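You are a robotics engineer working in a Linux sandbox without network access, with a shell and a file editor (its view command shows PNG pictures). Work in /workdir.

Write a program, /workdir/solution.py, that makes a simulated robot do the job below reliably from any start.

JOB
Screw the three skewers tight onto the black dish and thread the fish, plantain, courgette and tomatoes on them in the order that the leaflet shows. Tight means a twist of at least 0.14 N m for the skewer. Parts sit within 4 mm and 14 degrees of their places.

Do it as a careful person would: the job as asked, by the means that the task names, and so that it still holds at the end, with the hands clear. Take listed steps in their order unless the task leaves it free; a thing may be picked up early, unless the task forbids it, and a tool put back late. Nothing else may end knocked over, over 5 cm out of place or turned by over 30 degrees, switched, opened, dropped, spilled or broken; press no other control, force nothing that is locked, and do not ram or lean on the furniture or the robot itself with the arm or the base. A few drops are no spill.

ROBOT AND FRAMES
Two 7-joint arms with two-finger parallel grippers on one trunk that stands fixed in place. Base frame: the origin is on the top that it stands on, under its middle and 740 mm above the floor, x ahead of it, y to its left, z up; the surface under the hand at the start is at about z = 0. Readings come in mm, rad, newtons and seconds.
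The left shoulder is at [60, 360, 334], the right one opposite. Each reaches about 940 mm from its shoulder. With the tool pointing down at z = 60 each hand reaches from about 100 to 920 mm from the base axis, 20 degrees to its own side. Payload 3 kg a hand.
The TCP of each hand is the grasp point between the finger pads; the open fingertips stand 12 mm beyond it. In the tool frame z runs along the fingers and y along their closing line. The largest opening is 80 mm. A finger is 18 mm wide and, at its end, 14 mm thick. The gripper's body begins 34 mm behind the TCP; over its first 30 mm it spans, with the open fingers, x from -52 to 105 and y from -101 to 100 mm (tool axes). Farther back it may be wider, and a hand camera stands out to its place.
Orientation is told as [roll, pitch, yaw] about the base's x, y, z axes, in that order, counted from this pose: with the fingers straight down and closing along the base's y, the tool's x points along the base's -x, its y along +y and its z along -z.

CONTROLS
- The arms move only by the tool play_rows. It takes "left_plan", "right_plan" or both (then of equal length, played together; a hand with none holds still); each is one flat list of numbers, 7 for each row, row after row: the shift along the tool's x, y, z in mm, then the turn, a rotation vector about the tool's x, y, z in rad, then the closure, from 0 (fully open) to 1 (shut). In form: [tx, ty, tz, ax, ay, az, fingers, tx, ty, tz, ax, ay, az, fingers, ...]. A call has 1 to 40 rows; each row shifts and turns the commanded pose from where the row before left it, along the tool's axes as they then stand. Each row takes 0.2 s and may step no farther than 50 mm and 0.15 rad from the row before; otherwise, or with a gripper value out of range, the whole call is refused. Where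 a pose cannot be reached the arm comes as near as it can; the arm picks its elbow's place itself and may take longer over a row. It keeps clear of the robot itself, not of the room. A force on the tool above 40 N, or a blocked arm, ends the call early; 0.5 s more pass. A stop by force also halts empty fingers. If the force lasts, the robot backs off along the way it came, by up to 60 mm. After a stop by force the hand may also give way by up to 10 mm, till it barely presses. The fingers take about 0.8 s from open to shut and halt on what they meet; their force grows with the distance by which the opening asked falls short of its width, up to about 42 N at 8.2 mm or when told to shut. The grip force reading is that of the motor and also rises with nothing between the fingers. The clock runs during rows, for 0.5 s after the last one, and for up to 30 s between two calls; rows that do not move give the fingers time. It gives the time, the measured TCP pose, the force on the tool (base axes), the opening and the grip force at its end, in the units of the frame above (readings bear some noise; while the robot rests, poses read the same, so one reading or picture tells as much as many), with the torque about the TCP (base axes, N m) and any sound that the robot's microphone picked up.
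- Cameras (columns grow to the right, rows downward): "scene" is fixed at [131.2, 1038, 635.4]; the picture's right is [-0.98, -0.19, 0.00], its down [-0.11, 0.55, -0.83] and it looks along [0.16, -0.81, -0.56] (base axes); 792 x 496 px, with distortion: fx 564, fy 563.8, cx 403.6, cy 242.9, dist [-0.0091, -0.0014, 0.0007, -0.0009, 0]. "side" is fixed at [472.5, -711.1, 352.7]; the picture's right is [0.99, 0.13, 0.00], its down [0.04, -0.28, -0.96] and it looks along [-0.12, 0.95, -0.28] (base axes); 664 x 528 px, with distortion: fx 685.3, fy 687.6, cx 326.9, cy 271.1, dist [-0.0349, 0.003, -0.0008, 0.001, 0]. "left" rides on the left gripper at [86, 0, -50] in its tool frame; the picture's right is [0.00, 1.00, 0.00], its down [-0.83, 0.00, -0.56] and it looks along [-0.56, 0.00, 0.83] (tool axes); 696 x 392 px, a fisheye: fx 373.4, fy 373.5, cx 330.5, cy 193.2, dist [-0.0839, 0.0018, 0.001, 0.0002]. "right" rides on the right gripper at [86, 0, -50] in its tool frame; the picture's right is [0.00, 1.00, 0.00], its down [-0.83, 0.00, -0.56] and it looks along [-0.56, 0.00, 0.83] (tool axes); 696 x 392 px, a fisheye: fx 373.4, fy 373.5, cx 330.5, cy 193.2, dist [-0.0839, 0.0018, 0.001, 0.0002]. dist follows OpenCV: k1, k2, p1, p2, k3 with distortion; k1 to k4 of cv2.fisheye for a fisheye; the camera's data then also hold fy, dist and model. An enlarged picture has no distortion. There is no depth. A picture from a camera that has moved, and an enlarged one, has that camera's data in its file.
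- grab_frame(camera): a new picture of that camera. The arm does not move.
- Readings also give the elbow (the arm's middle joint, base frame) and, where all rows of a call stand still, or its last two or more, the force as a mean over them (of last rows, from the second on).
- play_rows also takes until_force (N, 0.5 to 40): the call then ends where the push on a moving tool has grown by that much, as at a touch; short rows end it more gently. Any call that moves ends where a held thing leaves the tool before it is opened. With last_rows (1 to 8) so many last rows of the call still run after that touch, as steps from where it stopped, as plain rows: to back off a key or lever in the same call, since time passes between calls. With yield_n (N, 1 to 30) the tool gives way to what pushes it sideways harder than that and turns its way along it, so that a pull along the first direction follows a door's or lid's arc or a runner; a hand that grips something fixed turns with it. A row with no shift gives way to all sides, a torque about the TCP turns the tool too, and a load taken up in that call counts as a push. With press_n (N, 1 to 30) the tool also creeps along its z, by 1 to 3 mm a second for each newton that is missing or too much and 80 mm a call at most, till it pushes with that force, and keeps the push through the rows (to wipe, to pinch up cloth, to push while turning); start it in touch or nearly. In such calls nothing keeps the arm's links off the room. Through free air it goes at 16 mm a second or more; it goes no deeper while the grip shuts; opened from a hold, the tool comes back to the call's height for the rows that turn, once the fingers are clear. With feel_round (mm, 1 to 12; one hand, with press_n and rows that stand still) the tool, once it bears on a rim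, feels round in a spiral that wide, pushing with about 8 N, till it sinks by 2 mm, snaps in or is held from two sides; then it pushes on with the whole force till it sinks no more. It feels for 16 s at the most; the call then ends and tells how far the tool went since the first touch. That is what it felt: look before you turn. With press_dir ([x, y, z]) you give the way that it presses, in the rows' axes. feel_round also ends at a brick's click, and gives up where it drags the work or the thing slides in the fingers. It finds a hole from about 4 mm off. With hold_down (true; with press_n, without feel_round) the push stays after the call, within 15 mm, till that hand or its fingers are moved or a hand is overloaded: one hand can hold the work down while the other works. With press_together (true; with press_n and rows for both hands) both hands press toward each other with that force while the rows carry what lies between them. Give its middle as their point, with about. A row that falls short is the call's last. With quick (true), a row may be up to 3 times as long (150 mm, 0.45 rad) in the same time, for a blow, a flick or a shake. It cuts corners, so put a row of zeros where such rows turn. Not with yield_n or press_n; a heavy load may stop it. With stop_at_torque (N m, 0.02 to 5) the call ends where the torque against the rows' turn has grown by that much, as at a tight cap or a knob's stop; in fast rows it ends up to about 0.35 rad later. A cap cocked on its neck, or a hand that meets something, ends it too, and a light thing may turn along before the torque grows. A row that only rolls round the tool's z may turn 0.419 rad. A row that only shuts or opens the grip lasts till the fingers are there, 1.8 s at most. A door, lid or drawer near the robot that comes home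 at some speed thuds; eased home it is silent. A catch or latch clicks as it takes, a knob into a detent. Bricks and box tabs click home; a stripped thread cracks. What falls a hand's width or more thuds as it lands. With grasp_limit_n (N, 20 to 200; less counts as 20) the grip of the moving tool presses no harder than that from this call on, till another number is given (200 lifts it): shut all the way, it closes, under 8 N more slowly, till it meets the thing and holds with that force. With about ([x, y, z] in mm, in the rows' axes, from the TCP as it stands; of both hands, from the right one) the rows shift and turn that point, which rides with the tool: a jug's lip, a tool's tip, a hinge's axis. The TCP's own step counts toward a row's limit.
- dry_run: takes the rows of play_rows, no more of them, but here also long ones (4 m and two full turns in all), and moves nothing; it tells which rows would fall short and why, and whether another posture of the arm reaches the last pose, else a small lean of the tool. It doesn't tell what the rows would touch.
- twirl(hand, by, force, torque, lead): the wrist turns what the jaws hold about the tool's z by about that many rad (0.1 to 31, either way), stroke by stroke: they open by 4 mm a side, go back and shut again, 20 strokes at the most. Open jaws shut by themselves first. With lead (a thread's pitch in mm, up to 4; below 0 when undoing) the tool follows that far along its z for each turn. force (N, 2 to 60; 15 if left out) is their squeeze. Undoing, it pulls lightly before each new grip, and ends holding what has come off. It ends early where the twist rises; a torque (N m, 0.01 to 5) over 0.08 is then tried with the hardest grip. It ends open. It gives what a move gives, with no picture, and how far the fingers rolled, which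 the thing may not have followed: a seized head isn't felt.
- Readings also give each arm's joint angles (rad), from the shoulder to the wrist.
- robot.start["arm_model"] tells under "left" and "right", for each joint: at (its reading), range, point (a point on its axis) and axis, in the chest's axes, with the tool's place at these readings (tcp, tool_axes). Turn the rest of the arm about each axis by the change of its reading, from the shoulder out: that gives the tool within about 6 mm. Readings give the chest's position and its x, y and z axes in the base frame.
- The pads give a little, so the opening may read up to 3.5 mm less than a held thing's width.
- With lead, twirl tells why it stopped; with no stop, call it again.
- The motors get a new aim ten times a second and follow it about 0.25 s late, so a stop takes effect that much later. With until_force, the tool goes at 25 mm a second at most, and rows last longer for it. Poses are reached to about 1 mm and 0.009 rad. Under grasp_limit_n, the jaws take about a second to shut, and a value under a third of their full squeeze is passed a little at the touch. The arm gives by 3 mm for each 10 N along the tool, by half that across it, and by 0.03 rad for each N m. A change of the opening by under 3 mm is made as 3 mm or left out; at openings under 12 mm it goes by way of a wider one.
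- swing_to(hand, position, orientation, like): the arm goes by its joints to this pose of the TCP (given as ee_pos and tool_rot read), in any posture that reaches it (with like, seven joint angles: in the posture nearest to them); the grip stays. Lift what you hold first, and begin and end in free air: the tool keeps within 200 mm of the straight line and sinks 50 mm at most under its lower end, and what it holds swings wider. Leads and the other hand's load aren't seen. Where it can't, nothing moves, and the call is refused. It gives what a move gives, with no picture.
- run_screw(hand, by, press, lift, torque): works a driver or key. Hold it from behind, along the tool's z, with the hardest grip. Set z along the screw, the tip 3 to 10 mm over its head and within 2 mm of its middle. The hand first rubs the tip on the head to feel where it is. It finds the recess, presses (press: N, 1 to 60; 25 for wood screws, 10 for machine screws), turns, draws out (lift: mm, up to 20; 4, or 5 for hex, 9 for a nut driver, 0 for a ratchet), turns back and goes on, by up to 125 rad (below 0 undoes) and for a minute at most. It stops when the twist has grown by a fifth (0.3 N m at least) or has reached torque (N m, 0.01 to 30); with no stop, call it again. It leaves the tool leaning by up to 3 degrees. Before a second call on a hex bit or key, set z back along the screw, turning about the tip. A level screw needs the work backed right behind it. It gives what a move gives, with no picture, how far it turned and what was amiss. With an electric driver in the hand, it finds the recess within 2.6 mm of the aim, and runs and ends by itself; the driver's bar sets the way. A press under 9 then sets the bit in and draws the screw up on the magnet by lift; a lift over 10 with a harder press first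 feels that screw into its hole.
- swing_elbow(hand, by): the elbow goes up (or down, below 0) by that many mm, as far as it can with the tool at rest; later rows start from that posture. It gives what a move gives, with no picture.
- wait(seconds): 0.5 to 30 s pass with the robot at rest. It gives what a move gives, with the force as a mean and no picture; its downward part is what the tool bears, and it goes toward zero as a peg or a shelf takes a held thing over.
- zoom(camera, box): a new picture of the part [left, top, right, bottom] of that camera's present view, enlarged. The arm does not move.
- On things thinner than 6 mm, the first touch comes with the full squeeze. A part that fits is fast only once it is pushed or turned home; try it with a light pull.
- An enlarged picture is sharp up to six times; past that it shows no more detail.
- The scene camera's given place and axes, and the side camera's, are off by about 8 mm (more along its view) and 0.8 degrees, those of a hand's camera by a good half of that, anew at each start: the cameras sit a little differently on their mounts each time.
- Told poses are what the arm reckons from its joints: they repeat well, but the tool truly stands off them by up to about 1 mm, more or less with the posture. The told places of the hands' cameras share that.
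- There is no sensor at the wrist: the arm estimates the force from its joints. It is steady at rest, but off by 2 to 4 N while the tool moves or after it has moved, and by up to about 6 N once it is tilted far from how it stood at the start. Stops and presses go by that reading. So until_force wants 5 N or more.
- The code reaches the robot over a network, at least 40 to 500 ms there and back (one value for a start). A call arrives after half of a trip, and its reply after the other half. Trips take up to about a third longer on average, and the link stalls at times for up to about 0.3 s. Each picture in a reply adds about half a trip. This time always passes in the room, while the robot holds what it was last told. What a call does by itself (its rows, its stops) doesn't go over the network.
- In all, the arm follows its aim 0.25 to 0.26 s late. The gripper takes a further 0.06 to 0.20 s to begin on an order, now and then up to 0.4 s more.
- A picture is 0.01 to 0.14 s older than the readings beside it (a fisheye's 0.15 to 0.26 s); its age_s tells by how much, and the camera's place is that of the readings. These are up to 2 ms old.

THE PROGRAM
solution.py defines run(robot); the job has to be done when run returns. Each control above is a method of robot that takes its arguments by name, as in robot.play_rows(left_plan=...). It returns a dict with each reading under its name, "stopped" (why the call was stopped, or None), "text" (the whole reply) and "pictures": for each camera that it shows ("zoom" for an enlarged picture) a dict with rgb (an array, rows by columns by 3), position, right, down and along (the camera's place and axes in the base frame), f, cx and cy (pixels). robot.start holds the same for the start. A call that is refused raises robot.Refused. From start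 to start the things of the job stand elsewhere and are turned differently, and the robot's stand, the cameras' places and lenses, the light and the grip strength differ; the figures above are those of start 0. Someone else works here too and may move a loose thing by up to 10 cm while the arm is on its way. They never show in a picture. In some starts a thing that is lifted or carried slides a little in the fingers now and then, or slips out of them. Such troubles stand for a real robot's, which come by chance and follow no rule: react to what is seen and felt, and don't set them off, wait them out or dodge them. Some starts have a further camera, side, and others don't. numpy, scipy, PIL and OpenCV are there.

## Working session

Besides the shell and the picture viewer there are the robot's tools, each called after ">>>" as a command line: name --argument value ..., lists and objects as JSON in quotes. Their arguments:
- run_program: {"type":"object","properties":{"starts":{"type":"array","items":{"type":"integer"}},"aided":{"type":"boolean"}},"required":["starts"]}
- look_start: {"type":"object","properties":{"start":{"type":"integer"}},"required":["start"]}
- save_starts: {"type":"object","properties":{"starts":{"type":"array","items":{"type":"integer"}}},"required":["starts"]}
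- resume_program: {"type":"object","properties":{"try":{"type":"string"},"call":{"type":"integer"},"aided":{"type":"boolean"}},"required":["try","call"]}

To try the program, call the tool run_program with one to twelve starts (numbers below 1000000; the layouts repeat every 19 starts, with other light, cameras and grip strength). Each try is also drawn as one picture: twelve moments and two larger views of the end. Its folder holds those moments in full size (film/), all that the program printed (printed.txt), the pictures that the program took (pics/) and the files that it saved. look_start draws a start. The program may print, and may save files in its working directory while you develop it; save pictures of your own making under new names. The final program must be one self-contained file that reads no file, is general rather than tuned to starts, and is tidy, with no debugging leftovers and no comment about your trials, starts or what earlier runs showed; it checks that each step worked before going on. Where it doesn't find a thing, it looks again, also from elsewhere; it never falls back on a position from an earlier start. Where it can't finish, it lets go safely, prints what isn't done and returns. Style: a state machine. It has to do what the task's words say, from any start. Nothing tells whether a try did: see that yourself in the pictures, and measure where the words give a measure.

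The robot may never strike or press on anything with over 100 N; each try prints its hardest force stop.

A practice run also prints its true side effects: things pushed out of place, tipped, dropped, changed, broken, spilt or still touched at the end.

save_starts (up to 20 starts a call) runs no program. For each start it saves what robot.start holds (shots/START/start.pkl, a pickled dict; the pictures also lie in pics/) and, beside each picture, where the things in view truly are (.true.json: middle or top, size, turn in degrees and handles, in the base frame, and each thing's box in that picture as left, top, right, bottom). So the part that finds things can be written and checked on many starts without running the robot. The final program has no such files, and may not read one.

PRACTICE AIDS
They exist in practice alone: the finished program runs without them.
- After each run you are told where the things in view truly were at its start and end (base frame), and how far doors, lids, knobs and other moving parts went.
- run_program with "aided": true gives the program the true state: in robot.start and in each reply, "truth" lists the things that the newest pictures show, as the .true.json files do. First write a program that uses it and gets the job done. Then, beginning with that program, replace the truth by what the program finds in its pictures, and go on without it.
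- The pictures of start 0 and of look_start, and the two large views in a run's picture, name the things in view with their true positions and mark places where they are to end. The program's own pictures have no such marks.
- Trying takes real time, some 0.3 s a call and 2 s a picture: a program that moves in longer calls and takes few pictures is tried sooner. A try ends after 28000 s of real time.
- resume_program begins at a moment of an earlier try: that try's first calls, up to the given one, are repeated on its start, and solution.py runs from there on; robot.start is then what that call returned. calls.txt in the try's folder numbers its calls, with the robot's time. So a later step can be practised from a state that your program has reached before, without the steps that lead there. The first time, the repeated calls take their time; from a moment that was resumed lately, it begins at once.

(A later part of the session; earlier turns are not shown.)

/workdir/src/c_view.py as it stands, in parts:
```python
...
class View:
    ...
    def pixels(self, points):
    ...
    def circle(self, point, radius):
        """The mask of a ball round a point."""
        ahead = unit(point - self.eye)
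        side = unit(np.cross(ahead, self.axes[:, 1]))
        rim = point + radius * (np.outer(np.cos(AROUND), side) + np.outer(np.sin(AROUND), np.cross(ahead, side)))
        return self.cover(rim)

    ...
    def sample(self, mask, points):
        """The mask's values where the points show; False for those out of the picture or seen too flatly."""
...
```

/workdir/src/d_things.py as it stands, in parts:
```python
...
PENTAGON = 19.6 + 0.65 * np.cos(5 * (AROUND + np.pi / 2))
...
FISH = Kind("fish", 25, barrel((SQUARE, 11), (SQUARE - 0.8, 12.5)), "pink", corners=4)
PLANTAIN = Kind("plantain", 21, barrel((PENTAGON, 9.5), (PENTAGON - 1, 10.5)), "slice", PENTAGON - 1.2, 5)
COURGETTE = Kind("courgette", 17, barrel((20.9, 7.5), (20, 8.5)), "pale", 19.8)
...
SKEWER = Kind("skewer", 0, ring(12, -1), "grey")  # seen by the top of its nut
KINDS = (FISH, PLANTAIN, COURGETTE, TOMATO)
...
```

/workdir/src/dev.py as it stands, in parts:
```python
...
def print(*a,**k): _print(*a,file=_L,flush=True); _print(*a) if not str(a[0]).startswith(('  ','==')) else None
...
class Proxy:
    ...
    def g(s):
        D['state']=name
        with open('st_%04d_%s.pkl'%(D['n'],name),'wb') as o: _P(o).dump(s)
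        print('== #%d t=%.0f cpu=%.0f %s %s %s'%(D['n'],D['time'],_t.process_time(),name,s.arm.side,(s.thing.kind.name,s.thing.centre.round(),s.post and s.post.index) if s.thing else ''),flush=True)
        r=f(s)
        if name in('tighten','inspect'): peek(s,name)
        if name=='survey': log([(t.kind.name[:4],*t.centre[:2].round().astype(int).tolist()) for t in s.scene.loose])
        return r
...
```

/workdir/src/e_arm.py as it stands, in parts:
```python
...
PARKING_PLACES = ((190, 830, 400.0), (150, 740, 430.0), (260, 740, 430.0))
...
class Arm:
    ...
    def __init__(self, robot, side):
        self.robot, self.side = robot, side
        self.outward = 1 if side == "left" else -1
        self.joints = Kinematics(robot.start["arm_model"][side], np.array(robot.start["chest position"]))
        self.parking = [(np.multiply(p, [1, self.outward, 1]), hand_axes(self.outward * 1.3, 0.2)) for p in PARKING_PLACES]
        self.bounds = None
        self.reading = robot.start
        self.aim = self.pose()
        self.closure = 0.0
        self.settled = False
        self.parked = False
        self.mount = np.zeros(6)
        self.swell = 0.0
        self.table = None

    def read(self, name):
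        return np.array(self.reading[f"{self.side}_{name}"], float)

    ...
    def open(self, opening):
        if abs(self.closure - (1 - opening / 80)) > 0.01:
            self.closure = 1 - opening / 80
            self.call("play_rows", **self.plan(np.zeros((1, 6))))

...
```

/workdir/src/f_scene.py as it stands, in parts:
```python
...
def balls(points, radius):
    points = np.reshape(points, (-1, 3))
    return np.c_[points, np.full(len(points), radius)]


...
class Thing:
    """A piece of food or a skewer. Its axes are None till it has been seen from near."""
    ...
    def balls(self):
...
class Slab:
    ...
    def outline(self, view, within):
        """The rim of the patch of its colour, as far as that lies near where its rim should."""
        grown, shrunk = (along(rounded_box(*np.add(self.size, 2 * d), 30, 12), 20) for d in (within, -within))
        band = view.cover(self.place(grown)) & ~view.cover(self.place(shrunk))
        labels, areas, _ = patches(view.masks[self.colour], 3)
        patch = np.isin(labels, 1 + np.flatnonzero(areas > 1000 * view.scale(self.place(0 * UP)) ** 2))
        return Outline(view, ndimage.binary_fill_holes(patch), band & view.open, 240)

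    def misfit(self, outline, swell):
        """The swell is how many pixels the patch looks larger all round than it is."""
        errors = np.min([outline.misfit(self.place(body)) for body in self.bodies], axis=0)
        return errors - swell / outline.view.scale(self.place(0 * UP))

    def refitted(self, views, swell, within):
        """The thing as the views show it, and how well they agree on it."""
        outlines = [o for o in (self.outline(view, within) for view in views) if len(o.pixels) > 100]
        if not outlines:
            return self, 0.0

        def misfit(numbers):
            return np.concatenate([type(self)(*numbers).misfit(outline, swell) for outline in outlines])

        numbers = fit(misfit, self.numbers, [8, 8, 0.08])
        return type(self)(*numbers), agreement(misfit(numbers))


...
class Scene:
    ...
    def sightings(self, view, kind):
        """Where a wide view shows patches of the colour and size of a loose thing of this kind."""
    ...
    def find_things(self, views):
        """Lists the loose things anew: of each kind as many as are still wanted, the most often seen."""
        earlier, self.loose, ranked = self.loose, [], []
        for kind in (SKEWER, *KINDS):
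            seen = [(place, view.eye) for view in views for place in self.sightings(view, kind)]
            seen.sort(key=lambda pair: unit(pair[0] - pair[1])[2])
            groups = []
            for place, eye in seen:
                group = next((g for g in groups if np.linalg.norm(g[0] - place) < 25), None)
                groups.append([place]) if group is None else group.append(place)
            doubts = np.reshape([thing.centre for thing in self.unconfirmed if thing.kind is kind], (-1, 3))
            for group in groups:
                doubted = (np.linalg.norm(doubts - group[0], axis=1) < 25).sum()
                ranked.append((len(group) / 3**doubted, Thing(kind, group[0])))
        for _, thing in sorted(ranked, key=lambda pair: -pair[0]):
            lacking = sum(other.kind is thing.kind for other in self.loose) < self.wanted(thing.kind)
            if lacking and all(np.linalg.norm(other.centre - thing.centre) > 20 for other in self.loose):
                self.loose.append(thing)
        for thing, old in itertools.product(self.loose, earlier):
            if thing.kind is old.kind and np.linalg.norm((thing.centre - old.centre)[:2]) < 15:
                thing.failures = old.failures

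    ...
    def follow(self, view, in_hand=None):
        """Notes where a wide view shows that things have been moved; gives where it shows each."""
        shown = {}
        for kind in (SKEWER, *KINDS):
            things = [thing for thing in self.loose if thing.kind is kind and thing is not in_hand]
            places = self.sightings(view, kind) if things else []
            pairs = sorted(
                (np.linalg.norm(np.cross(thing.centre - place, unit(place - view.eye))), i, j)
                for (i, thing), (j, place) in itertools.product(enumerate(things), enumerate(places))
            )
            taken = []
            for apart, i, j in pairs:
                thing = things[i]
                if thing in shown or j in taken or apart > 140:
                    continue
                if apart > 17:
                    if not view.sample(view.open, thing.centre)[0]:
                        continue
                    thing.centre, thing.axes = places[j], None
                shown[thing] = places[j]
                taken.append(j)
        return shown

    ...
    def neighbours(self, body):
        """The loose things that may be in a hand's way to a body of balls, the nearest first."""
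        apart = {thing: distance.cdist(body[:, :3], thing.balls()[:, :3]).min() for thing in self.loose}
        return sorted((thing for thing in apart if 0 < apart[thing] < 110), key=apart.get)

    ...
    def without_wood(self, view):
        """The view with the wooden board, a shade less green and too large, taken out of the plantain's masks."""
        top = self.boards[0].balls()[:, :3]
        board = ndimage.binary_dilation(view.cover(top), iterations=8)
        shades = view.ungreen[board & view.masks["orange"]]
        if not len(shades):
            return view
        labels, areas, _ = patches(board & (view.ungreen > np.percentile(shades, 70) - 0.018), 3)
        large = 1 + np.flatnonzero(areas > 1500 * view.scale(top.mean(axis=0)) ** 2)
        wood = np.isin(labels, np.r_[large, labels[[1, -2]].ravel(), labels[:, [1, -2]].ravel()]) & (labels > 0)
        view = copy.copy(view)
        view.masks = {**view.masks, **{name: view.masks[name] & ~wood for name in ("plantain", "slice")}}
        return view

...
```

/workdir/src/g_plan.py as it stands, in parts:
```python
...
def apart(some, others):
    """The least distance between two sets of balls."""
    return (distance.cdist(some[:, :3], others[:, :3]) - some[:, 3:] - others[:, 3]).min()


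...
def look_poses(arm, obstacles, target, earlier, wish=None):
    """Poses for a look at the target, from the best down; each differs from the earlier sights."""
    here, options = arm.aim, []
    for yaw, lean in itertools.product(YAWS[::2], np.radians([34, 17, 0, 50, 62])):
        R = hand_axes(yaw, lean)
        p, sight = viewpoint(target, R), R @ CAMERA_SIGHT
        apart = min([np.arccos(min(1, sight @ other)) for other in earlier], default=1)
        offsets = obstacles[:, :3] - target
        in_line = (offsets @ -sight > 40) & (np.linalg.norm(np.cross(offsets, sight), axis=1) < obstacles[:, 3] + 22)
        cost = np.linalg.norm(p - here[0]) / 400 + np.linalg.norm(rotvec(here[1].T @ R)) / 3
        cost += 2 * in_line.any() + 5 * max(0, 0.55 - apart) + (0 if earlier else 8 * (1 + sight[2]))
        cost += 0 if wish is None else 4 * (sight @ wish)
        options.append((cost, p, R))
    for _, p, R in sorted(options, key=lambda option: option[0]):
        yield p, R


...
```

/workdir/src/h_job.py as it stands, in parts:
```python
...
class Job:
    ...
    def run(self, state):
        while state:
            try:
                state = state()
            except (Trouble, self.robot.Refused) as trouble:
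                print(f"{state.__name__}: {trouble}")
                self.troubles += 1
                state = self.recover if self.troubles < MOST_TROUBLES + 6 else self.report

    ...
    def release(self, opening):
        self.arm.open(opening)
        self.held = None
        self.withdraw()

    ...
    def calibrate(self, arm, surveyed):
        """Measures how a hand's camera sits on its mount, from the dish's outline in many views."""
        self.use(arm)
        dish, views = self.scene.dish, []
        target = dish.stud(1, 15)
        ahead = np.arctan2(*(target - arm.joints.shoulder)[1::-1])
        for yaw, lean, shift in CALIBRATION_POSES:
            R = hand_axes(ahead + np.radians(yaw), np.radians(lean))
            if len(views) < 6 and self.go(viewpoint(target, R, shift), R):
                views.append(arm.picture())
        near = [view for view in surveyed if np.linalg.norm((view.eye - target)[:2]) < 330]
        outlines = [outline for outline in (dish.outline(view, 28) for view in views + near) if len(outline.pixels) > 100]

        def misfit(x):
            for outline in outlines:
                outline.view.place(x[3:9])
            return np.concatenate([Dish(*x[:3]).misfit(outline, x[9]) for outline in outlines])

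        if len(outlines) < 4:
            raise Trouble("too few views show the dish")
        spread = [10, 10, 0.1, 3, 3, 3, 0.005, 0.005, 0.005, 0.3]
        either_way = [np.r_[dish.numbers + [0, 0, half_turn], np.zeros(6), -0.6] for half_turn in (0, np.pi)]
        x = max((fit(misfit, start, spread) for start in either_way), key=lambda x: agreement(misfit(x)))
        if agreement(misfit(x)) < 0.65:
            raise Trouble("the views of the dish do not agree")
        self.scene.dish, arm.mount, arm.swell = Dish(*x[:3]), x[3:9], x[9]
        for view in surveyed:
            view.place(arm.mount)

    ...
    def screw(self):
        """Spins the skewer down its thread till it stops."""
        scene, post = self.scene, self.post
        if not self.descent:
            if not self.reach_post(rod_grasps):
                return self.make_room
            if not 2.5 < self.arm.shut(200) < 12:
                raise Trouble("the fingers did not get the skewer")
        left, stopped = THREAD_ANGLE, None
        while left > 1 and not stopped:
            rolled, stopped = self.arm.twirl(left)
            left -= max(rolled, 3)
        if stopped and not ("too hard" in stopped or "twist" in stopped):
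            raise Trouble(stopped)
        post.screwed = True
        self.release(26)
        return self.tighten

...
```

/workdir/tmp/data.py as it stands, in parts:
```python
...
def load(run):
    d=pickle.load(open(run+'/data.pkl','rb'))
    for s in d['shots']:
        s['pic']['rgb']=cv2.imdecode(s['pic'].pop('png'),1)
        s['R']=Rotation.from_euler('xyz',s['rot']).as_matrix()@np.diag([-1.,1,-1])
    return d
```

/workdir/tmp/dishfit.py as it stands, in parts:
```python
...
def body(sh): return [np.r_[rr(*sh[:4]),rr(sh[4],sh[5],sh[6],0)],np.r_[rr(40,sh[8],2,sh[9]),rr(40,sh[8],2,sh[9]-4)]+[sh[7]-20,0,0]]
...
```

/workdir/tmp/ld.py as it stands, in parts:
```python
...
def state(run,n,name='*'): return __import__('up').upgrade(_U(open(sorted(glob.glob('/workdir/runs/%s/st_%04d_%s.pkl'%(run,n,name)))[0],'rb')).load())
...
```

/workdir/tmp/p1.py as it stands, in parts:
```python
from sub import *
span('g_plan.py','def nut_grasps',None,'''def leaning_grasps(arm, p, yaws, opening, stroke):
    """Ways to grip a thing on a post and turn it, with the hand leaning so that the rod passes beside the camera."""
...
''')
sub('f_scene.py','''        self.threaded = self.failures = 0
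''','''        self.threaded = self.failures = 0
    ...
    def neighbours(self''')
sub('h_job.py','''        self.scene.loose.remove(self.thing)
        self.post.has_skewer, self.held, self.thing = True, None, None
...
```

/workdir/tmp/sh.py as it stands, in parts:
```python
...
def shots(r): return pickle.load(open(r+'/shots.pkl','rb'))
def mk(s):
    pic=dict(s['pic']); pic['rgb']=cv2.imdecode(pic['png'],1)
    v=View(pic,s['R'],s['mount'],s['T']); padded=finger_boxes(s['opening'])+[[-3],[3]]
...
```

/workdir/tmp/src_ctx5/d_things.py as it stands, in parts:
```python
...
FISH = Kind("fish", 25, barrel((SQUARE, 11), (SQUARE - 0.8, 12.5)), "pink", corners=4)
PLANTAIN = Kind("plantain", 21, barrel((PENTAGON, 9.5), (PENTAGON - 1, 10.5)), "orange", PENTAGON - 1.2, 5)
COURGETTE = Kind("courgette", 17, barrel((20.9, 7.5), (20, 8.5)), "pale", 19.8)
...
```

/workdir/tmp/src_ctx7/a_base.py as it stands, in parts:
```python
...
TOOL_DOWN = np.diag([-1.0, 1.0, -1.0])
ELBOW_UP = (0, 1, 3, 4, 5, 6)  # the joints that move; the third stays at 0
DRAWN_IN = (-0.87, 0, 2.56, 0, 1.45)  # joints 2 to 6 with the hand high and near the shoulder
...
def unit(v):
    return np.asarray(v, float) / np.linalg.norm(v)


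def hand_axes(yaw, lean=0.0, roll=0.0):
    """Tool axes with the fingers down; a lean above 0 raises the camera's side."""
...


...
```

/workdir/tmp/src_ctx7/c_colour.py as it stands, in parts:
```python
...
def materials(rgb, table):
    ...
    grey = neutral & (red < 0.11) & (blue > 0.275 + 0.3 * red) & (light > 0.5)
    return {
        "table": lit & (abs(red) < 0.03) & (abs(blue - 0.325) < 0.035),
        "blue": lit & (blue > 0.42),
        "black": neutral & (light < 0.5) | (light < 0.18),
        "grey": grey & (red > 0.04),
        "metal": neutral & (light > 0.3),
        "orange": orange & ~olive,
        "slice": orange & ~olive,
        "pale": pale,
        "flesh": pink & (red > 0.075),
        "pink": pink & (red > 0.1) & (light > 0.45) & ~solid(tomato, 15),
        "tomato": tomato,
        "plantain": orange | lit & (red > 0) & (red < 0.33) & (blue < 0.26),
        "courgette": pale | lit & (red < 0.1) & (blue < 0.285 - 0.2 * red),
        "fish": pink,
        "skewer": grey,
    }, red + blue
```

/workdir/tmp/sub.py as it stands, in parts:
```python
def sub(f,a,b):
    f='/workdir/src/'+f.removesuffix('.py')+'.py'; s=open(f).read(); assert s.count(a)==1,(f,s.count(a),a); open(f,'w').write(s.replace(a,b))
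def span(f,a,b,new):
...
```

```bash
cd /workdir && cat tmp/ld.py; sed -n 1,60p src/dev.py; ls runs/055_start53 | head -30
```

```text
from sh import *
import h_job
class _U(pickle.Unpickler):
    def persistent_load(s,p): return KN[p[1]] if p[0]=='kind' else None if p[0]=='robot' else getattr(h_job,p[1]) if p[0]=='class' else p[1]
def state(run,n,name='*'): return __import__('up').upgrade(_U(open(sorted(glob.glob('/workdir/runs/%s/st_%04d_%s.pkl'%(run,n,name)))[0],'rb')).load())
def ang(R): return 'yaw %.0f lean %.0f roll %.0f'%(np.degrees(np.arctan2(-R[0,1],R[1,1])),np.degrees(np.arcsin(R[2,0])),np.degrees(np.arcsin(R[2,1])))
def why(d,obstacles):
    obstacles=around(obstacles,d.p,400); j,boxes=d.arm.joints,hand_boxes(d.opening)
    g=gap(obstacles,d.p,d.R,boxes)
    if g<d.margin:
        k=np.argmin([gap(obstacles,d.p,d.R,b[None]) for b in boxes]); i=np.argmin([clearance(o[None],d.p,d.R,boxes[k][None]) for o in obstacles]); return 'end %.0f box %d %s'%(g,k,obstacles[i].round())
    q=j.posture(d.top,d.R)
    if q is None: return 'top reach'
    if body_gap(d.arm,q)<SWING_GAP+3: return 'top body'
    for p,R in [(p,d.R) for p in (*np.linspace(d.top,d.ready,3),d.p)]+[(d.p,d.turned)]:
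        q=j.solve(p,R,q,free=ELBOW_UP,margin=0.05)
        if q is None: return 'reach'
        if arm_gap(d.arm,obstacles,q)<5: return 'arm gap'
        if body_gap(d.arm,q)<-6: return 'body'
    way=np.r_[np.linspace(d.p,d.ready,6),np.linspace(d.ready,d.top,12)[1:]]; gaps=[gap(obstacles,p,d.R,boxes) for p in way]
    if min(gaps)<d.margin: return 'way %d %.0f'%(np.argmin(gaps),min(gaps))
    if gaps[-1]<=CRUISE_GAP: return 'top gap %.0f'%gaps[-1]
    if gap(obstacles,d.p,d.turned,boxes)<d.margin: return 'turned'
    return 'OK'
if __name__=='__main__':
    j=state(sys.argv[1],int(sys.argv[2])); O=j.scene.obstacles(j.thing); print(j.thing.centre,j.thing.axes.T)
    for arm in j.arms:
        for d in list(grasps(arm,j.thing))[1::3]:
            w=why(d,O); print(arm.side,ang(d.R),d.held.axes[:,2].round(2),w,(any(j.to_post(arm,d.held)),any(j.to_stand(arm,d.held))) if w=='OK' else '') if arm.side in sys.argv or w=='OK' else 0
# ---- development hooks
import pickle,time as _t,os,glob,sys as _sys
RESUME=None
np.set_printoptions(suppress=True,precision=2,linewidth=200)
D=dict(time=0,truth=[],shots=[],state='',n=0,job=None)
def _kind(n): return {k.name:k for k in (*KINDS,SKEWER)}[n]
class _P(pickle.Pickler):
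    def persistent_id(s,o):
        if isinstance(o,Kind): return ('kind',o.name)
        if isinstance(o,Proxy): return ('robot',)
        if isinstance(o,type) and o.__name__ in('Job','Arm','Scene','Dish','WoodenBoard','BlueBoard','Post','Thing','Descent','Kinematics'): return ('class',o.__name__)
        if isinstance(o,dict) and 'pictures' in o: return ('reading',{k:v for k,v in o.items() if k not in('pictures','truth')})
class _U(pickle.Unpickler):
    def persistent_load(s,p): return _kind(p[1]) if p[0]=='kind' else D['robot'] if p[0]=='robot' else globals()[p[1]] if p[0]=='class' else p[1]
_L=open('log.txt','a')
_print=print
def print(*a,**k): _print(*a,file=_L,flush=True); _print(*a) if not str(a[0]).startswith(('  ','==')) else None
def log(*a): print('  ',*a)
class Proxy:
    def __init__(s,r): s.r=r; s.start=r.start; s.Refused=r.Refused
    def __getattr__(s,n):
        def f(**k):
            D['n']+=1
            try: r=getattr(s.r,n)(**k)
            except s.Refused as e: log('REFUSED',n,str(e)[:80],np.round(k.get('position',0))); raise
            D['time']=r.get('time',D['time'])
            if r.get('pictures'):
                T=r.get('truth') or []; D['truth']=T['things'] if isinstance(T,dict) else T
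            h=k.get('hand') or ('left' if 'left_plan' in k else 'right')
            extra=[l for l in r['text'].split('\n') if not l.startswith(('left','right','chest','time','stopped'))] if n in('twirl','play_rows','swing_to','wait') else []
            if n=='swing_to' and not r.get('stopped') and np.abs(np.array(r[h+'_joint angles'])-k['like']).max()>0.2: log('POSTURE',np.array(r[h+'_joint angles']),np.array(k['like']))
            if n=='dry_run':
                if 'every row is in reach' not in r['text']: log('DRY',r['text'][:300])
                return r
            if r.get('stopped') or any(extra) or any(x in k for x in('until_force','stop_at_torque','grasp_limit_n','press_n')) and len(k.get(h+'_plan',[]))!=14:
                log('#%d'%D['n'],n,{a:b for a,b in k.items() if a in('until_force','stop_at_torque','grasp_limit_n','press_n')},r[h+'_ee_pos'],'F',r[h+'_force'],'Tz',r[h+'_ft_torque'][2],'op',r[h+'_opening'],r[h+'_gripper_force'],(r['stopped'] or '')[:110].replace('the force on the tool changed by as much as was asked; the commanded pose now lies on the row','TOUCH'),' | '.join(extra)[:300])
            return r
        return f
def truth_of(kind,c):
    T=[t for t in D['truth'] if kind.name in t['name'] and t['size'][0]<60]
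    if not T: return ''
    def cen(t): return np.array(t['centre'],float)-([0,0,54] if kind is SKEWER else 0)
    t=min(T,key=lambda t:np.linalg.norm(cen(t)-c)); return 'err %s tilt %s yaw %s'%((c-cen(t)).round(1),t['tilt'],t['yaw'])
def _pose(A): return 'tilt %.0f yaw %.0f'%(np.degrees(np.arccos(min(1,A[2,2]))),np.degrees(np.arctan2(A[1,0],A[0,0])))
_adj=adjusted
def adjusted(g,c,A,*a,**k):
    r=_adj(g,c,A,*a,**k); who=_sys._getframe(1).f_code.co_name
    if who not in('fit_piece','<listcomp>','slide'): log(who,g[0].kind.name,r[0].round(1),'d',(r[0]-c).round(1),_pose(r[1]),'q %.2f'%r[2],'||',truth_of(g[0].kind,r[0]))
    return r
_fp=fit_piece
def fit_piece(g):
    r=_fp(g); log('fit',len(g),r[0].round(1),_pose(r[1]),'q %.2f'%r[2],'||',truth_of(g[0].kind,r[0])); return r
_fl=fit_lying
def fit_lying(v,n):
    r=_fl(v,n); log('lying',r[0].round(1),r[1][:,2].round(2),'q %.2f'%r[2],'||',truth_of(SKEWER,r[0]+54*r[1][:,2]-54*UP)); return r
_rf=Dish.refitted
def _refitted(s,*a):
    d,q=_rf(s,*a); log('dish',d.numbers.round(3),'d',(d.numbers-s.numbers).round(2),'q %.2f'%q); return d,q
Dish.refitted=_refitted
_cal=Job.calibrate
calls.txt
film
film.png
log.txt
pics
printed.txt
shots.pkl
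solution.py
st_0000_start.pkl
st_0002_survey.pkl
st_0066_choose.pkl
st_0066_locate.pkl
st_0082_recover.pkl
st_0083_survey.pkl
st_0108_choose.pkl
st_0108_locate.pkl
st_0116_pick.pkl
st_0126_carry.pkl
st_0128_align.pkl
st_0136_seat.pkl
st_0137_screw.pkl
st_0144_tighten.pkl
st_0172_choose.pkl
st_0172_locate.pkl
st_0181_pick.pkl
st_0191_carry.pkl
st_0193_align.pkl
st_0201_seat.pkl
st_0202_screw.pkl
st_0209_tighten.pkl
```

```bash
cd /workdir && export OMP_NUM_THREADS=1; cat tmp/sh.py; cd tmp; python - <<'E'
from ld import *
S=load('055_start53') if 'load' in dir() else None
print(type(S))
E
```

```text
import sys; sys.path.insert(0,'/workdir/tmp'); sys.path.insert(0,'/workdir/src')
from zm import sheet
from h_job import *
import pickle,glob
np.set_printoptions(suppress=True,precision=2,linewidth=200)
KN={k.name:k for k in (*KINDS,SKEWER)}
def shots(r): return pickle.load(open(r+'/shots.pkl','rb'))
def mk(s):
    pic=dict(s['pic']); pic['rgb']=cv2.imdecode(pic['png'],1)
    v=View(pic,s['R'],s['mount'],s['T']); padded=finger_boxes(s['opening'])+[[-3],[3]]
    v.open=~np.any([v.cover(s['p']+b@s['R'].T) for b in corners(padded)],axis=0); return v
def iszoom(s): return s['pic'].get('model')!='fisheye'
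def draw(g,c,A):
    im=g.view.rgb.copy(); im[~g.view.open]//=2; k=max(1,int(g.view.scale(c)/2.5))
    for o,col in((g.outline,(255,0,255)),(g.face,(0,255,255))):
        if o:
            for u in o.pixels: cv2.circle(im,tuple(int(a) for a in u),k,col,-1)
    if g.hole is not None: cv2.circle(im,tuple(int(a) for a in g.view.pixels(g.view.eye+g.hole*100)[0]),2*k,(0,255,255),-1)
    cv2.polylines(im,[cv2.convexHull(np.int32(g.view.pixels(g.kind.body@A.T+c)))],True,(255,255,0),max(1,k-1))
    return im
if __name__=='__main__':
    # sh.py cols width run:state[:zoom|frame] or run:n0-n1 ...
    ims=[];lab=[]
    for a in sys.argv[3:]:
        r,sel,*k=a.split(':')
        for s in shots(glob.glob('/workdir/runs/'+r)[0]):
            ok=s['state']==sel if sel[0].isalpha() else int(sel.split('-')[0])<=s['n']<=int(sel.split('-')[-1])
            if ok and (not k or iszoom(s)==(k[0]=='zoom')): ims.append(mk(s).rgb); lab.append('%s #%d %s'%(r,s['n'],s['state']))
    sheet(ims[:36],int(sys.argv[1]),int(sys.argv[2]),'/workdir/tmp/a.png',lab)
<class 'NoneType'>
```

```bash
cd /workdir/tmp && export OMP_NUM_THREADS=1; python - <<'E'
from ld import *
j=state('055_start53',66,'choose')
S=[s for s in shots('/workdir/runs/055_start53') if s['n']<=66]
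P=np.array([172,-241,17.])
for s in S:
    v=mk(s); 
    u=v.pixels(P+[12,0,0])[0].round().astype(int)
    if not v.sample(v.open,P)[0]: continue
    m=v.circle(P,17)
    near=[k.name for k in (SKEWER,*KINDS) if any(np.linalg.norm(p-P)<30 for p in j.scene.sightings(v,k))]
    print(s['n'],np.median(v.rgb[m],axis=0),s['T'],{k:round(v.masks[k][m].mean(),2) for k in('pale','grey')},near)
print([(t.kind.name,t.centre.round()) for t in j.scene.loose if t.kind in(SKEWER,COURGETTE)])
for s in S:
    v=mk(s); print(s['n'],[p[:2].round() for p in j.scene.sightings(v,SKEWER)])
E
```

```text
6 [179. 213. 166.] [149. 182. 142.] {'pale': np.float64(0.35), 'grey': np.float64(0.29)} ['skewer', 'courgette']
15 [183. 215. 167.] [149. 182. 142.] {'pale': np.float64(0.47), 'grey': np.float64(0.27)} ['skewer', 'courgette']
19 [199.  202.  141.5] [156. 185. 140.] {'pale': np.float64(0.59), 'grey': np.float64(0.51)} ['skewer', 'courgette']
28 [184.5 185.5 125. ] [156. 185. 140.] {'pale': np.float64(0.65), 'grey': np.float64(0.06)} ['courgette']
37 [220. 220. 146.] [156. 185. 140.] {'pale': np.float64(0.76), 'grey': np.float64(0.11)} ['courgette']
43 [181. 187. 128.] [156. 185. 140.] {'pale': np.float64(0.64), 'grey': np.float64(0.06)} ['courgette']
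46 [202.5 205.5 139. ] [156. 185. 140.] {'pale': np.float64(0.64), 'grey': np.float64(0.07)} ['courgette']
54 [162. 188. 148.] [149. 182. 142.] {'pale': np.float64(0.53), 'grey': np.float64(0.28)} []
[('courgette', array([ 307., -147.,   30.])), ('skewer', array([ 378., -276.,   30.])), ('skewer', array([ 306., -261.,   30.])), ('courgette', array([441., 161.,  18.])), ('skewer', array([ 172., -241.,   18.]))]
6 [array([ 185., -216.])]
9 []
12 [array([ 311., -255.]), array([ 383., -269.])]
15 [array([ 191., -227.]), array([ 308., -255.]), array([ 381., -269.]), array([ 452., -283.])]
19 [array([ 174., -239.]), array([ 188., -226.]), array([ 307., -262.]), array([ 381., -277.])]
22 [array([ 305., -261.]), array([ 379., -277.]), array([ 452., -292.])]
25 [array([ 307., -261.]), array([ 379., -277.]), array([ 452., -291.])]
28 [array([ 298., -142.]), array([ 308., -262.]), array([ 381., -277.]), array([ 454., -292.])]
31 []
34 []
37 [array([ 302., -268.])]
40 []
43 []
46 [array([ 306., -263.]), array([ 379., -278.]), array([ 452., -294.])]
51 []
54 []
57 []
60 []
63 []
66 [array([ 449., -285.]), array([ 377., -271.]), array([ 304., -257.])]
```

```bash
cd /workdir && export OMP_NUM_THREADS=1; cp -r src tmp/src_before_cleanup; cat tmp/sub.py; python - <<'E'
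import sys; sys.path.insert(0,'/workdir/tmp')
def sub(f,a,b):
    p='/workdir/src/'+f; s=open(p).read(); assert s.count(a)==1,(f,a,s.count(a)); open(p,'w').write(s.replace(a,b))
sub('c_colour.py','        "slice": orange & ~olive,\n','')
sub('d_things.py','"slice", PENTAGON','"orange", PENTAGON')
sub('f_scene.py','("plantain", "slice")','("plantain", "orange")')
sub('f_scene.py','''            seen = [(place, view.eye) for view in views for place in self.sightings(view, kind)]
            seen.sort(key=lambda pair: unit(pair[0] - pair[1])[2])
            groups = []
            for place, eye in seen:
                group = next((g for g in groups if np.linalg.norm(g[0] - place) < 25), None)
                groups.append([place]) if group is None else group.append(place)
            doubts = np.reshape([thing.centre for thing in self.unconfirmed if thing.kind is kind], (-1, 3))
            for group in groups:
                doubted = (np.linalg.norm(doubts - group[0], axis=1) < 25).sum()
                ranked.append((len(group) / 3**doubted, Thing(kind, group[0])))
''','''            seen = [(place, view) for view in views for place in self.sightings(view, kind)]
            seen.sort(key=lambda pair: unit(pair[0] - pair[1].eye)[2])
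            witnesses = {}
            for place, view in seen:
                same = (thing for thing in witnesses if np.linalg.norm(thing.centre - place) < 25)
                witnesses.setdefault(next(same, Thing(kind, place)), set()).add(view)
            doubts = np.reshape([thing.centre for thing in self.unconfirmed if thing.kind is kind], (-1, 3))
            for thing, its_views in witnesses.items():
                doubted = (np.linalg.norm(doubts - thing.centre, axis=1) < 25).sum()
                ranked.append((len(its_views) / 3**doubted, thing))
''')
sub('h_job.py','''        scene, post = self.scene, self.post
        if not self.descent:
''','''        if not self.descent:
''')
sub('h_job.py','''        post.screwed = True
        self.release(26)''','''        self.post.screwed = True
        self.release(26)''')
sub('e_arm.py','''        self.parking = [(np.multiply(p, [1, self.outward, 1]), hand_axes(self.outward * 1.3, 0.2)) for p in PARKING_PLACES]
''','''        aside = hand_axes(self.outward * 1.3, 0.2)
        self.parking = [(np.multiply(p, [1, self.outward, 1]), aside) for p in PARKING_PLACES]
''')
sub('h_job.py','''        outlines = [outline for outline in (dish.outline(view, 28) for view in views + near) if len(outline.pixels) > 100]
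''','''        outlines = dish.outlines(views + near, 28)
''')
sub('f_scene.py','''        outlines = [o for o in (self.outline(view, within) for view in views) if len(o.pixels) > 100]
''','''        outlines = self.outlines(views, within)
''')
sub('f_scene.py','''    def misfit(self, outline, swell):''','''    def outlines(self, views, within):
        """Its rim in each of the views that show enough of it."""
        return [outline for outline in (self.outline(view, within) for view in views) if len(outline.pixels) > 100]

    def misfit(self, outline, swell):''')
sub('h_job.py','''            except (Trouble, self.robot.Refused) as trouble:
''','''            except (Trouble, self.robot.Refused, np.linalg.LinAlgError, cv2.error) as trouble:
''')
sub('g_plan.py','''        apart = min([np.arccos(min(1, sight @ other)) for other in earlier], default=1)''','''        novelty = min([np.arccos(min(1, sight @ other)) for other in earlier], default=1)''')
sub('g_plan.py','''5 * max(0, 0.55 - apart)''','''5 * max(0, 0.55 - novelty)''')
sub('f_scene.py','''        apart = {thing: distance.cdist(body[:, :3], thing.balls()[:, :3]).min() for thing in self.loose}
        return sorted((thing for thing in apart if 0 < apart[thing] < 110), key=apart.get)''','''        gaps = {thing: distance.cdist(body[:, :3], thing.balls()[:, :3]).min() for thing in self.loose}
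        return sorted((thing for thing in gaps if 0 < gaps[thing] < 110), key=gaps.get)''')
sub('f_scene.py','''            for apart, i, j in pairs:
                thing = things[i]
                if thing in shown or j in taken or apart > 140:
                    continue
                if apart > 17:''','''            for moved, i, j in pairs:
                thing = things[i]
                if thing in shown or j in taken or moved > 140:
                    continue
                if moved > 17:''')
sub('a_base.py','ELBOW_UP = (0, 1, 3, 4, 5, 6)  # the joints','ELBOW_UP = (0, 1, 3, 4, 5, 6)  # the joints')
E
grep -n "slice" src/*.py | head; python build.py && python -m py_compile solution.py && awk 'length>120{print FILENAME":"FNR": "length}' solution.py; head -20 solution.py; cd tmp; python - <<'E'
from ld import *
j=state('055_start53',66,'choose')
S=[s for s in shots('/workdir/runs/055_start53') if s['n']<=28]
V=[mk(s) for s in S]
for v,s in zip(V,S): v.place(j.arms[0].mount if s['n']<=15 else j.arms[1].mount)
j.scene.find_things(V)
print([(t.kind.name,t.centre[:2].round()) for t in j.scene.loose])
E
```

```text
def sub(f,a,b):
    f='/workdir/src/'+f.removesuffix('.py')+'.py'; s=open(f).read(); assert s.count(a)==1,(f,s.count(a),a); open(f,'w').write(s.replace(a,b))
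def span(f,a,b,new):
    f='/workdir/src/'+f.removesuffix('.py')+'.py'; s=open(f).read(); i=s.index(a); j=s.index(b,i) if b else len(s); open(f,'w').write(s[:i]+new+s[j:])
2019 lines
"""Screws three skewers onto the black dish and threads the food on them as the leaflet shows.

Lengths are in mm, angles in rad, places in the robot's base frame. Things are found by their
colours in the hand cameras' pictures, and measured by fitting their shapes to their outlines.
"""

import copy
import itertools
import re

import cv2
import numpy as np
from scipy import ndimage
from scipy.spatial import distance
from scipy.spatial.transform import Rotation

UP = np.array([0.0, 0.0, 1.0])
AROUND = np.linspace(0, 2 * np.pi, 40, endpoint=False)
TOOL_DOWN = np.diag([-1.0, 1.0, -1.0])
ELBOW_UP = (0, 1, 3, 4, 5, 6)  # the joints that move; the third stays at 0
[('courgette', array([ 307., -147.])), ('tomato', array([472.,  35.])), ('skewer', array([ 378., -276.])), ('skewer', array([ 306., -261.])), ('fish', array([312., 331.])), ('plantain', array([320., 396.])), ('courgette', array([441., 161.])), ('fish', array([494., 295.])), ('plantain', array([213., 157.])), ('tomato', array([208.,  36.])), ('tomato', array([195., -37.])), ('skewer', array([ 451., -291.])), ('fish', array([233., 344.])), ('plantain', array([203., 454.])), ('courgette', array([ 179., -232.]))]
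```

>>> run_program --starts '[100,101,102,103]' --aided false

```text
start 100: the program ran to its end; ended at 1446 s after 887 calls; force stops 0; side effects: none; picture: runs/056_start100/film.png
truly, at the start (base frame, mm): skewer dish middle [355.0, -88.0, 15.0], turned -90.0 degrees; plantain slice middle [472.0, -51.0, 11.0], turned 40.0 degrees; fish chunk middle [351.0, 92.0, 25.0], turned -95.0 degrees; courgette slice middle [367.0, -531.0, 9.0], turned -162.0 degrees; cherry tomato middle [293.0, -543.0, 14.0], turned -179.0 degrees; courgette slice middle [527.0, -394.0, 9.0], turned 77.0 degrees; cherry tomato middle [230.0, -99.0, 14.0], turned 108.0 degrees; plantain slice middle [418.0, 186.0, 23.0], turned -83.0 degrees; fish chunk middle [208.0, 12.0, 13.0], turned -125.0 degrees; fish chunk middle [184.0, 196.0, 13.0], turned -36.0 degrees; courgette slice middle [344.0, -362.0, 21.0], turned 139.0 degrees; cherry tomato middle [461.0, -129.0, 14.0], turned 133.0 degrees; plantain slice middle [435.0, 308.0, 11.0], turned 174.0 degrees; skewer middle [268.0, -424.0, 85.0], turned -88.0 degrees; skewer middle [343.0, -422.0, 85.0], turned -88.0 degrees; skewer middle [418.0, -420.0, 85.0], turned -88.0 degrees
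truly, at the end (base frame, mm): skewer dish middle [353.0, -90.0, 15.0], turned -90.0 degrees; plantain slice middle [353.0, -4.0, 47.0], turned 54.0 degrees; fish chunk middle [353.0, -153.0, 49.0], turned -91.0 degrees; courgette slice middle [352.0, -154.0, 70.0], turned -111.0 degrees; cherry tomato middle [353.0, -4.0, 113.0], turned -100.0 degrees; courgette slice middle [354.0, -78.0, 45.0], turned 132.0 degrees; cherry tomato middle [353.0, -79.0, 67.0], turned 91.0 degrees; plantain slice middle [353.0, -79.0, 92.0], turned -92.0 degrees; fish chunk middle [354.0, -4.0, 70.0], turned -88.0 degrees; fish chunk middle [353.0, -78.0, 115.0], turned -91.0 degrees; courgette slice middle [353.0, -3.0, 91.0], turned 172.0 degrees; cherry tomato middle [352.0, -153.0, 92.0], turned 145.0 degrees; plantain slice middle [353.0, -153.0, 117.0], turned -162.0 degrees; skewer middle [353.0, -78.0, 91.0], turned -103.0 degrees; skewer middle [353.0, -153.0, 91.0], turned 86.0 degrees; skewer middle [353.0, -3.0, 91.0], turned -31.0 degrees
survey: the views of the dish do not agree
seat: the nut does not go over the stud
seat: the nut does not go over the stud
seat: the nut does not go over the stud

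start 101: the program ran to its end; ended at 1320 s after 820 calls; force stops 0; side effects: none; picture: runs/056_start101/film.png
truly, at the start (base frame, mm): skewer dish middle [278.0, -83.0, 15.0], turned 177.0 degrees; plantain slice middle [417.0, 225.0, 23.0], turned -132.0 degrees; fish chunk middle [468.0, 39.0, 25.0], turned -69.0 degrees; courgette slice middle [519.0, -301.0, 9.0], turned 133.0 degrees; cherry tomato middle [233.0, -215.0, 14.0], turned 10.0 degrees; courgette slice middle [440.0, -214.0, 9.0], turned 67.0 degrees; cherry tomato middle [386.0, -516.0, 14.0], turned 58.0 degrees; plantain slice middle [527.0, -83.0, 11.0], turned 78.0 degrees; fish chunk middle [197.0, 50.0, 13.0], turned 9.0 degrees; fish chunk middle [188.0, 225.0, 13.0], turned -12.0 degrees; courgette slice middle [217.0, -485.0, 15.0], turned 12.0 degrees; cherry tomato middle [381.0, -370.0, 26.0], turned 104.0 degrees; plantain slice middle [203.0, 157.0, 11.0], turned 32.0 degrees; skewer middle [280.0, -445.0, 85.0], turned -90.0 degrees; skewer middle [355.0, -445.0, 85.0], turned -90.0 degrees; skewer middle [430.0, -445.0, 85.0], turned -90.0 degrees
truly, at the end (base frame, mm): skewer dish middle [282.0, -83.0, 15.0], turned 177.0 degrees; plantain slice middle [220.0, -80.0, 117.0], turned 106.0 degrees; fish chunk middle [219.0, -79.0, 49.0], turned 171.0 degrees; courgette slice middle [219.0, -79.0, 70.0], turned 168.0 degrees; cherry tomato middle [369.0, -88.0, 113.0], turned 64.0 degrees; courgette slice middle [294.0, -83.0, 45.0], turned 103.0 degrees; cherry tomato middle [294.0, -84.0, 67.0], turned -171.0 degrees; plantain slice middle [369.0, -88.0, 47.0], turned 178.0 degrees; fish chunk middle [369.0, -89.0, 70.0], turned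 176.0 degrees; fish chunk middle [294.0, -84.0, 115.0], turned 175.0 degrees; courgette slice middle [369.0, -88.0, 91.0], turned 16.0 degrees; cherry tomato middle [220.0, -79.0, 92.0], turned 169.0 degrees; plantain slice middle [294.0, -84.0, 92.0], turned 32.0 degrees; skewer middle [219.0, -79.0, 91.0], turned 9.0 degrees; skewer middle [369.0, -88.0, 91.0], turned -35.0 degrees; skewer middle [294.0, -84.0, 91.0], turned -20.0 degrees

start 102: the program ran to its end; ended at 1627 s after 1020 calls; force stops 0; side effects: none; picture: runs/056_start102/film.png
truly, at the start (base frame, mm): skewer dish middle [314.0, -216.0, 15.0], turned -87.0 degrees; plantain slice middle [185.0, -299.0, 11.0], turned 158.0 degrees; fish chunk middle [437.0, -156.0, 13.0], turned -111.0 degrees; courgette slice middle [526.0, -420.0, 9.0], turned -44.0 degrees; cherry tomato middle [513.0, -560.0, 14.0], turned 45.0 degrees; courgette slice middle [491.0, -331.0, 9.0], turned -87.0 degrees; cherry tomato middle [185.0, -528.0, 14.0], turned -178.0 degrees; plantain slice middle [452.0, -236.0, 11.0], turned 176.0 degrees; fish chunk middle [153.0, -55.0, 18.0], turned -108.0 degrees; fish chunk middle [155.0, 75.0, 25.0], turned -68.0 degrees; courgette slice middle [289.0, -608.0, 9.0], turned -128.0 degrees; cherry tomato middle [511.0, -172.0, 14.0], turned -128.0 degrees; plantain slice middle [454.0, 202.0, 11.0], turned 126.0 degrees; skewer middle [280.0, -545.0, 85.0], turned -90.0 degrees; skewer middle [355.0, -545.0, 85.0], turned -90.0 degrees; skewer middle [430.0, -545.0, 85.0], turned -90.0 degrees
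truly, at the end (base frame, mm): skewer dish middle [314.0, -224.0, 15.0], turned -90.0 degrees; plantain slice middle [315.0, -286.0, 117.0], turned -160.0 degrees; fish chunk middle [315.0, -286.0, 49.0], turned -95.0 degrees; courgette slice middle [314.0, -211.0, 45.0], turned 126.0 degrees; cherry tomato middle [315.0, -286.0, 92.0], turned 53.0 degrees; courgette slice middle [315.0, -286.0, 70.0], turned -72.0 degrees; cherry tomato middle [314.0, -137.0, 113.0], turned -106.0 degrees; plantain slice middle [314.0, -136.0, 47.0], turned 126.0 degrees; fish chunk middle [314.0, -212.0, 115.0], turned -88.0 degrees; fish chunk middle [314.0, -137.0, 70.0], turned -98.0 degrees; courgette slice middle [313.0, -136.0, 91.0], turned 2.0 degrees; cherry tomato middle [314.0, -211.0, 67.0], turned -22.0 degrees; plantain slice middle [314.0, -212.0, 92.0], turned -90.0 degrees; skewer middle [314.0, -136.0, 91.0], turned 1.0 degrees; skewer middle [315.0, -286.0, 91.0], turned 11.0 degrees; skewer middle [314.0, -211.0, 91.0], turned -44.0 degrees
seat: the nut does not go over the stud
seat: the nut does not go over the stud
seat: the nut does not go over the stud
seat: the nut does not go over the stud
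seat: the nut does not go over the stud
seat: the nut does not go over the stud
pick: the fingers did not get the plantain
pick: the fingers did not get the plantain

start 103: the program ran to its end; ended at 1502 s after 974 calls; force stops 0; side effects: none; picture: runs/056_start103/film.png
truly, at the start (base frame, mm): skewer dish middle [362.0, -108.0, 15.0], turned -84.0 degrees; plantain slice middle [197.0, 13.0, 11.0], turned 159.0 degrees; fish chunk middle [166.0, 286.0, 13.0], turned -40.0 degrees; courgette slice middle [418.0, -515.0, 9.0], turned 65.0 degrees; cherry tomato middle [311.0, -368.0, 26.0], turned -125.0 degrees; courgette slice middle [193.0, -447.0, 9.0], turned 138.0 degrees; cherry tomato middle [503.0, -448.0, 14.0], turned 64.0 degrees; plantain slice middle [389.0, 141.0, 23.0], turned -166.0 degrees; fish chunk middle [274.0, 126.0, 25.0], turned 3.0 degrees; fish chunk middle [402.0, 296.0, 25.0], turned -39.0 degrees; courgette slice middle [479.0, -207.0, 9.0], turned 174.0 degrees; cherry tomato middle [182.0, -353.0, 14.0], turned -61.0 degrees; plantain slice middle [181.0, 164.0, 11.0], turned 131.0 degrees; skewer middle [280.0, -445.0, 85.0], turned -90.0 degrees; skewer middle [355.0, -445.0, 85.0], turned -90.0 degrees; skewer middle [430.0, -445.0, 85.0], turned -90.0 degrees
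truly, at the end (base frame, mm): skewer dish middle [362.0, -105.0, 15.0], turned -85.0 degrees; plantain slice middle [353.0, -19.0, 47.0], turned 129.0 degrees; fish chunk middle [360.0, -92.0, 115.0], turned -85.0 degrees; courgette slice middle [368.0, -167.0, 70.0], turned 175.0 degrees; cherry tomato middle [368.0, -168.0, 92.0], turned -170.0 degrees; courgette slice middle [353.0, -18.0, 91.0], turned -14.0 degrees; cherry tomato middle [360.0, -93.0, 67.0], turned 104.0 degrees; plantain slice middle [367.0, -168.0, 117.0], turned -158.0 degrees; fish chunk middle [354.0, -18.0, 70.0], turned -85.0 degrees; fish chunk middle [367.0, -167.0, 49.0], turned -86.0 degrees; courgette slice middle [361.0, -94.0, 45.0], turned -161.0 degrees; cherry tomato middle [354.0, -19.0, 113.0], turned -107.0 degrees; plantain slice middle [360.0, -93.0, 92.0], turned 132.0 degrees; skewer middle [367.0, -168.0, 91.0], turned -101.0 degrees; skewer middle [354.0, -19.0, 91.0], turned -26.0 degrees; skewer middle [361.0, -93.0, 91.0], turned -43.0 degrees
pick: stopped in row 1 (right hand): the held thing left the tool; the commanded pose is now the measured one
inspect: the plantain is not on its post
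carry: stopped (right hand): the held thing left the tool; the commanded pose is now the measured one
inspect: the plantain is not on its post
```

```bash
cd /workdir; ls runs/056_start102 runs/056_start102/film; ls runs/056_start102/pics | wc -l; ls runs/056_start102/pics | head -8; head -c 1500 runs/056_start102/calls.txt; cat runs/056_start102/printed.txt; grep -c "does not go over the stud" runs/*/log.txt 2>/dev/null | grep -v ':0'
```

```text
runs/056_start102:
calls.txt
film
film.png
pics
printed.txt
solution.py

runs/056_start102/film:
00_0s.png
01_37s.png
02_77s.png
03_131s.png
04_184s.png
05_349s.png
06_483s.png
07_721s.png
08_992s.png
09_1224s.png
10_1430s.png
11_1627s.png
508
000_left.json
000_left.png
000_right.json
000_right.png
000_scene.json
000_scene.png
000_side.json
000_side.png
1 1.4 s play_rows
2 2.8 s play_rows
3 5.1 s swing_to
4 7.7 s swing_to
5 8.8 s wait
6 8.9 s grab_frame
7 10.4 s swing_to
8 11.6 s wait
9 11.7 s grab_frame
10 13.7 s swing_to
11 14.8 s wait
12 14.9 s grab_frame
13 16.4 s swing_to
14 17.5 s wait
15 17.6 s grab_frame
16 21.3 s swing_to
17 23.9 s swing_to
18 25.0 s wait
19 25.1 s grab_frame
20 26.6 s swing_to
21 27.7 s wait
22 27.8 s grab_frame
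23 30.0 s swing_to
24 31.1 s wait
25 31.2 s grab_frame
26 32.8 s swing_to
27 33.8 s wait
28 33.9 s grab_frame
29 36.6 s swing_to
30 37.8 s wait
31 37.9 s grab_frame
32 39.4 s swing_to
33 40.4 s wait
34 40.6 s grab_frame
35 44.8 s swing_to
36 45.9 s wait
37 46.0 s grab_frame
38 49.9 s swing_to
39 51.1 s wait
40 51.2 s grab_frame
41 53.6 s swing_to
42 54.7 s wait
43 54.8 s grab_frame
44 56.6 s swing_to
45 57.7 s wait
46 57.8 s grab_frame
47 62.0 s swing_to
48 66.8 s swing_to
49 67.8 s wait
50 68.0 s grab_frame
51 70.7 s swing_to
52 71.8 s wait
53 71.9 s grab_frame
54 76.5 s swing_to
55 77.6 s wait
56 77.8 s grab_frame
57 80.4 s swing_to
58 81.5 s wait
59 81.6 s grab_frame
60 87.1 s swing_to
61 88.2 s wait
62 88.3 s grab_frame
63 95.8 s swing_to
64 99.1 s swing_to
65 101.5 s swing_to
66 102.6 s wait
67 102.7 s grab_frame
68 102.9 s zoom
69 105.7 s swing_to
70 106.8 s wait
71 106.9 s grab_frame
72 107.1 s zoom
73 108.9 s play_rows
74 111.0 s swing_to
75 111.1 s dry_run
76 112.9 s play_rows
77 114.0 s wait
78 114.1 s grab_frame
79 116.7 s play_rows
80 118.7 s play_rows
81 120.1 s play_rows
82 12seat: the nut does not go over the stud
seat: the nut does not go over the stud
seat: the nut does not go over the stud
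seat: the nut does not go over the stud
seat: the nut does not go over the stud
seat: the nut does not go over the stud
pick: the fingers did not get the plantain
pick: the fingers did not get the plantain
runs/041_start43/log.txt:1
```

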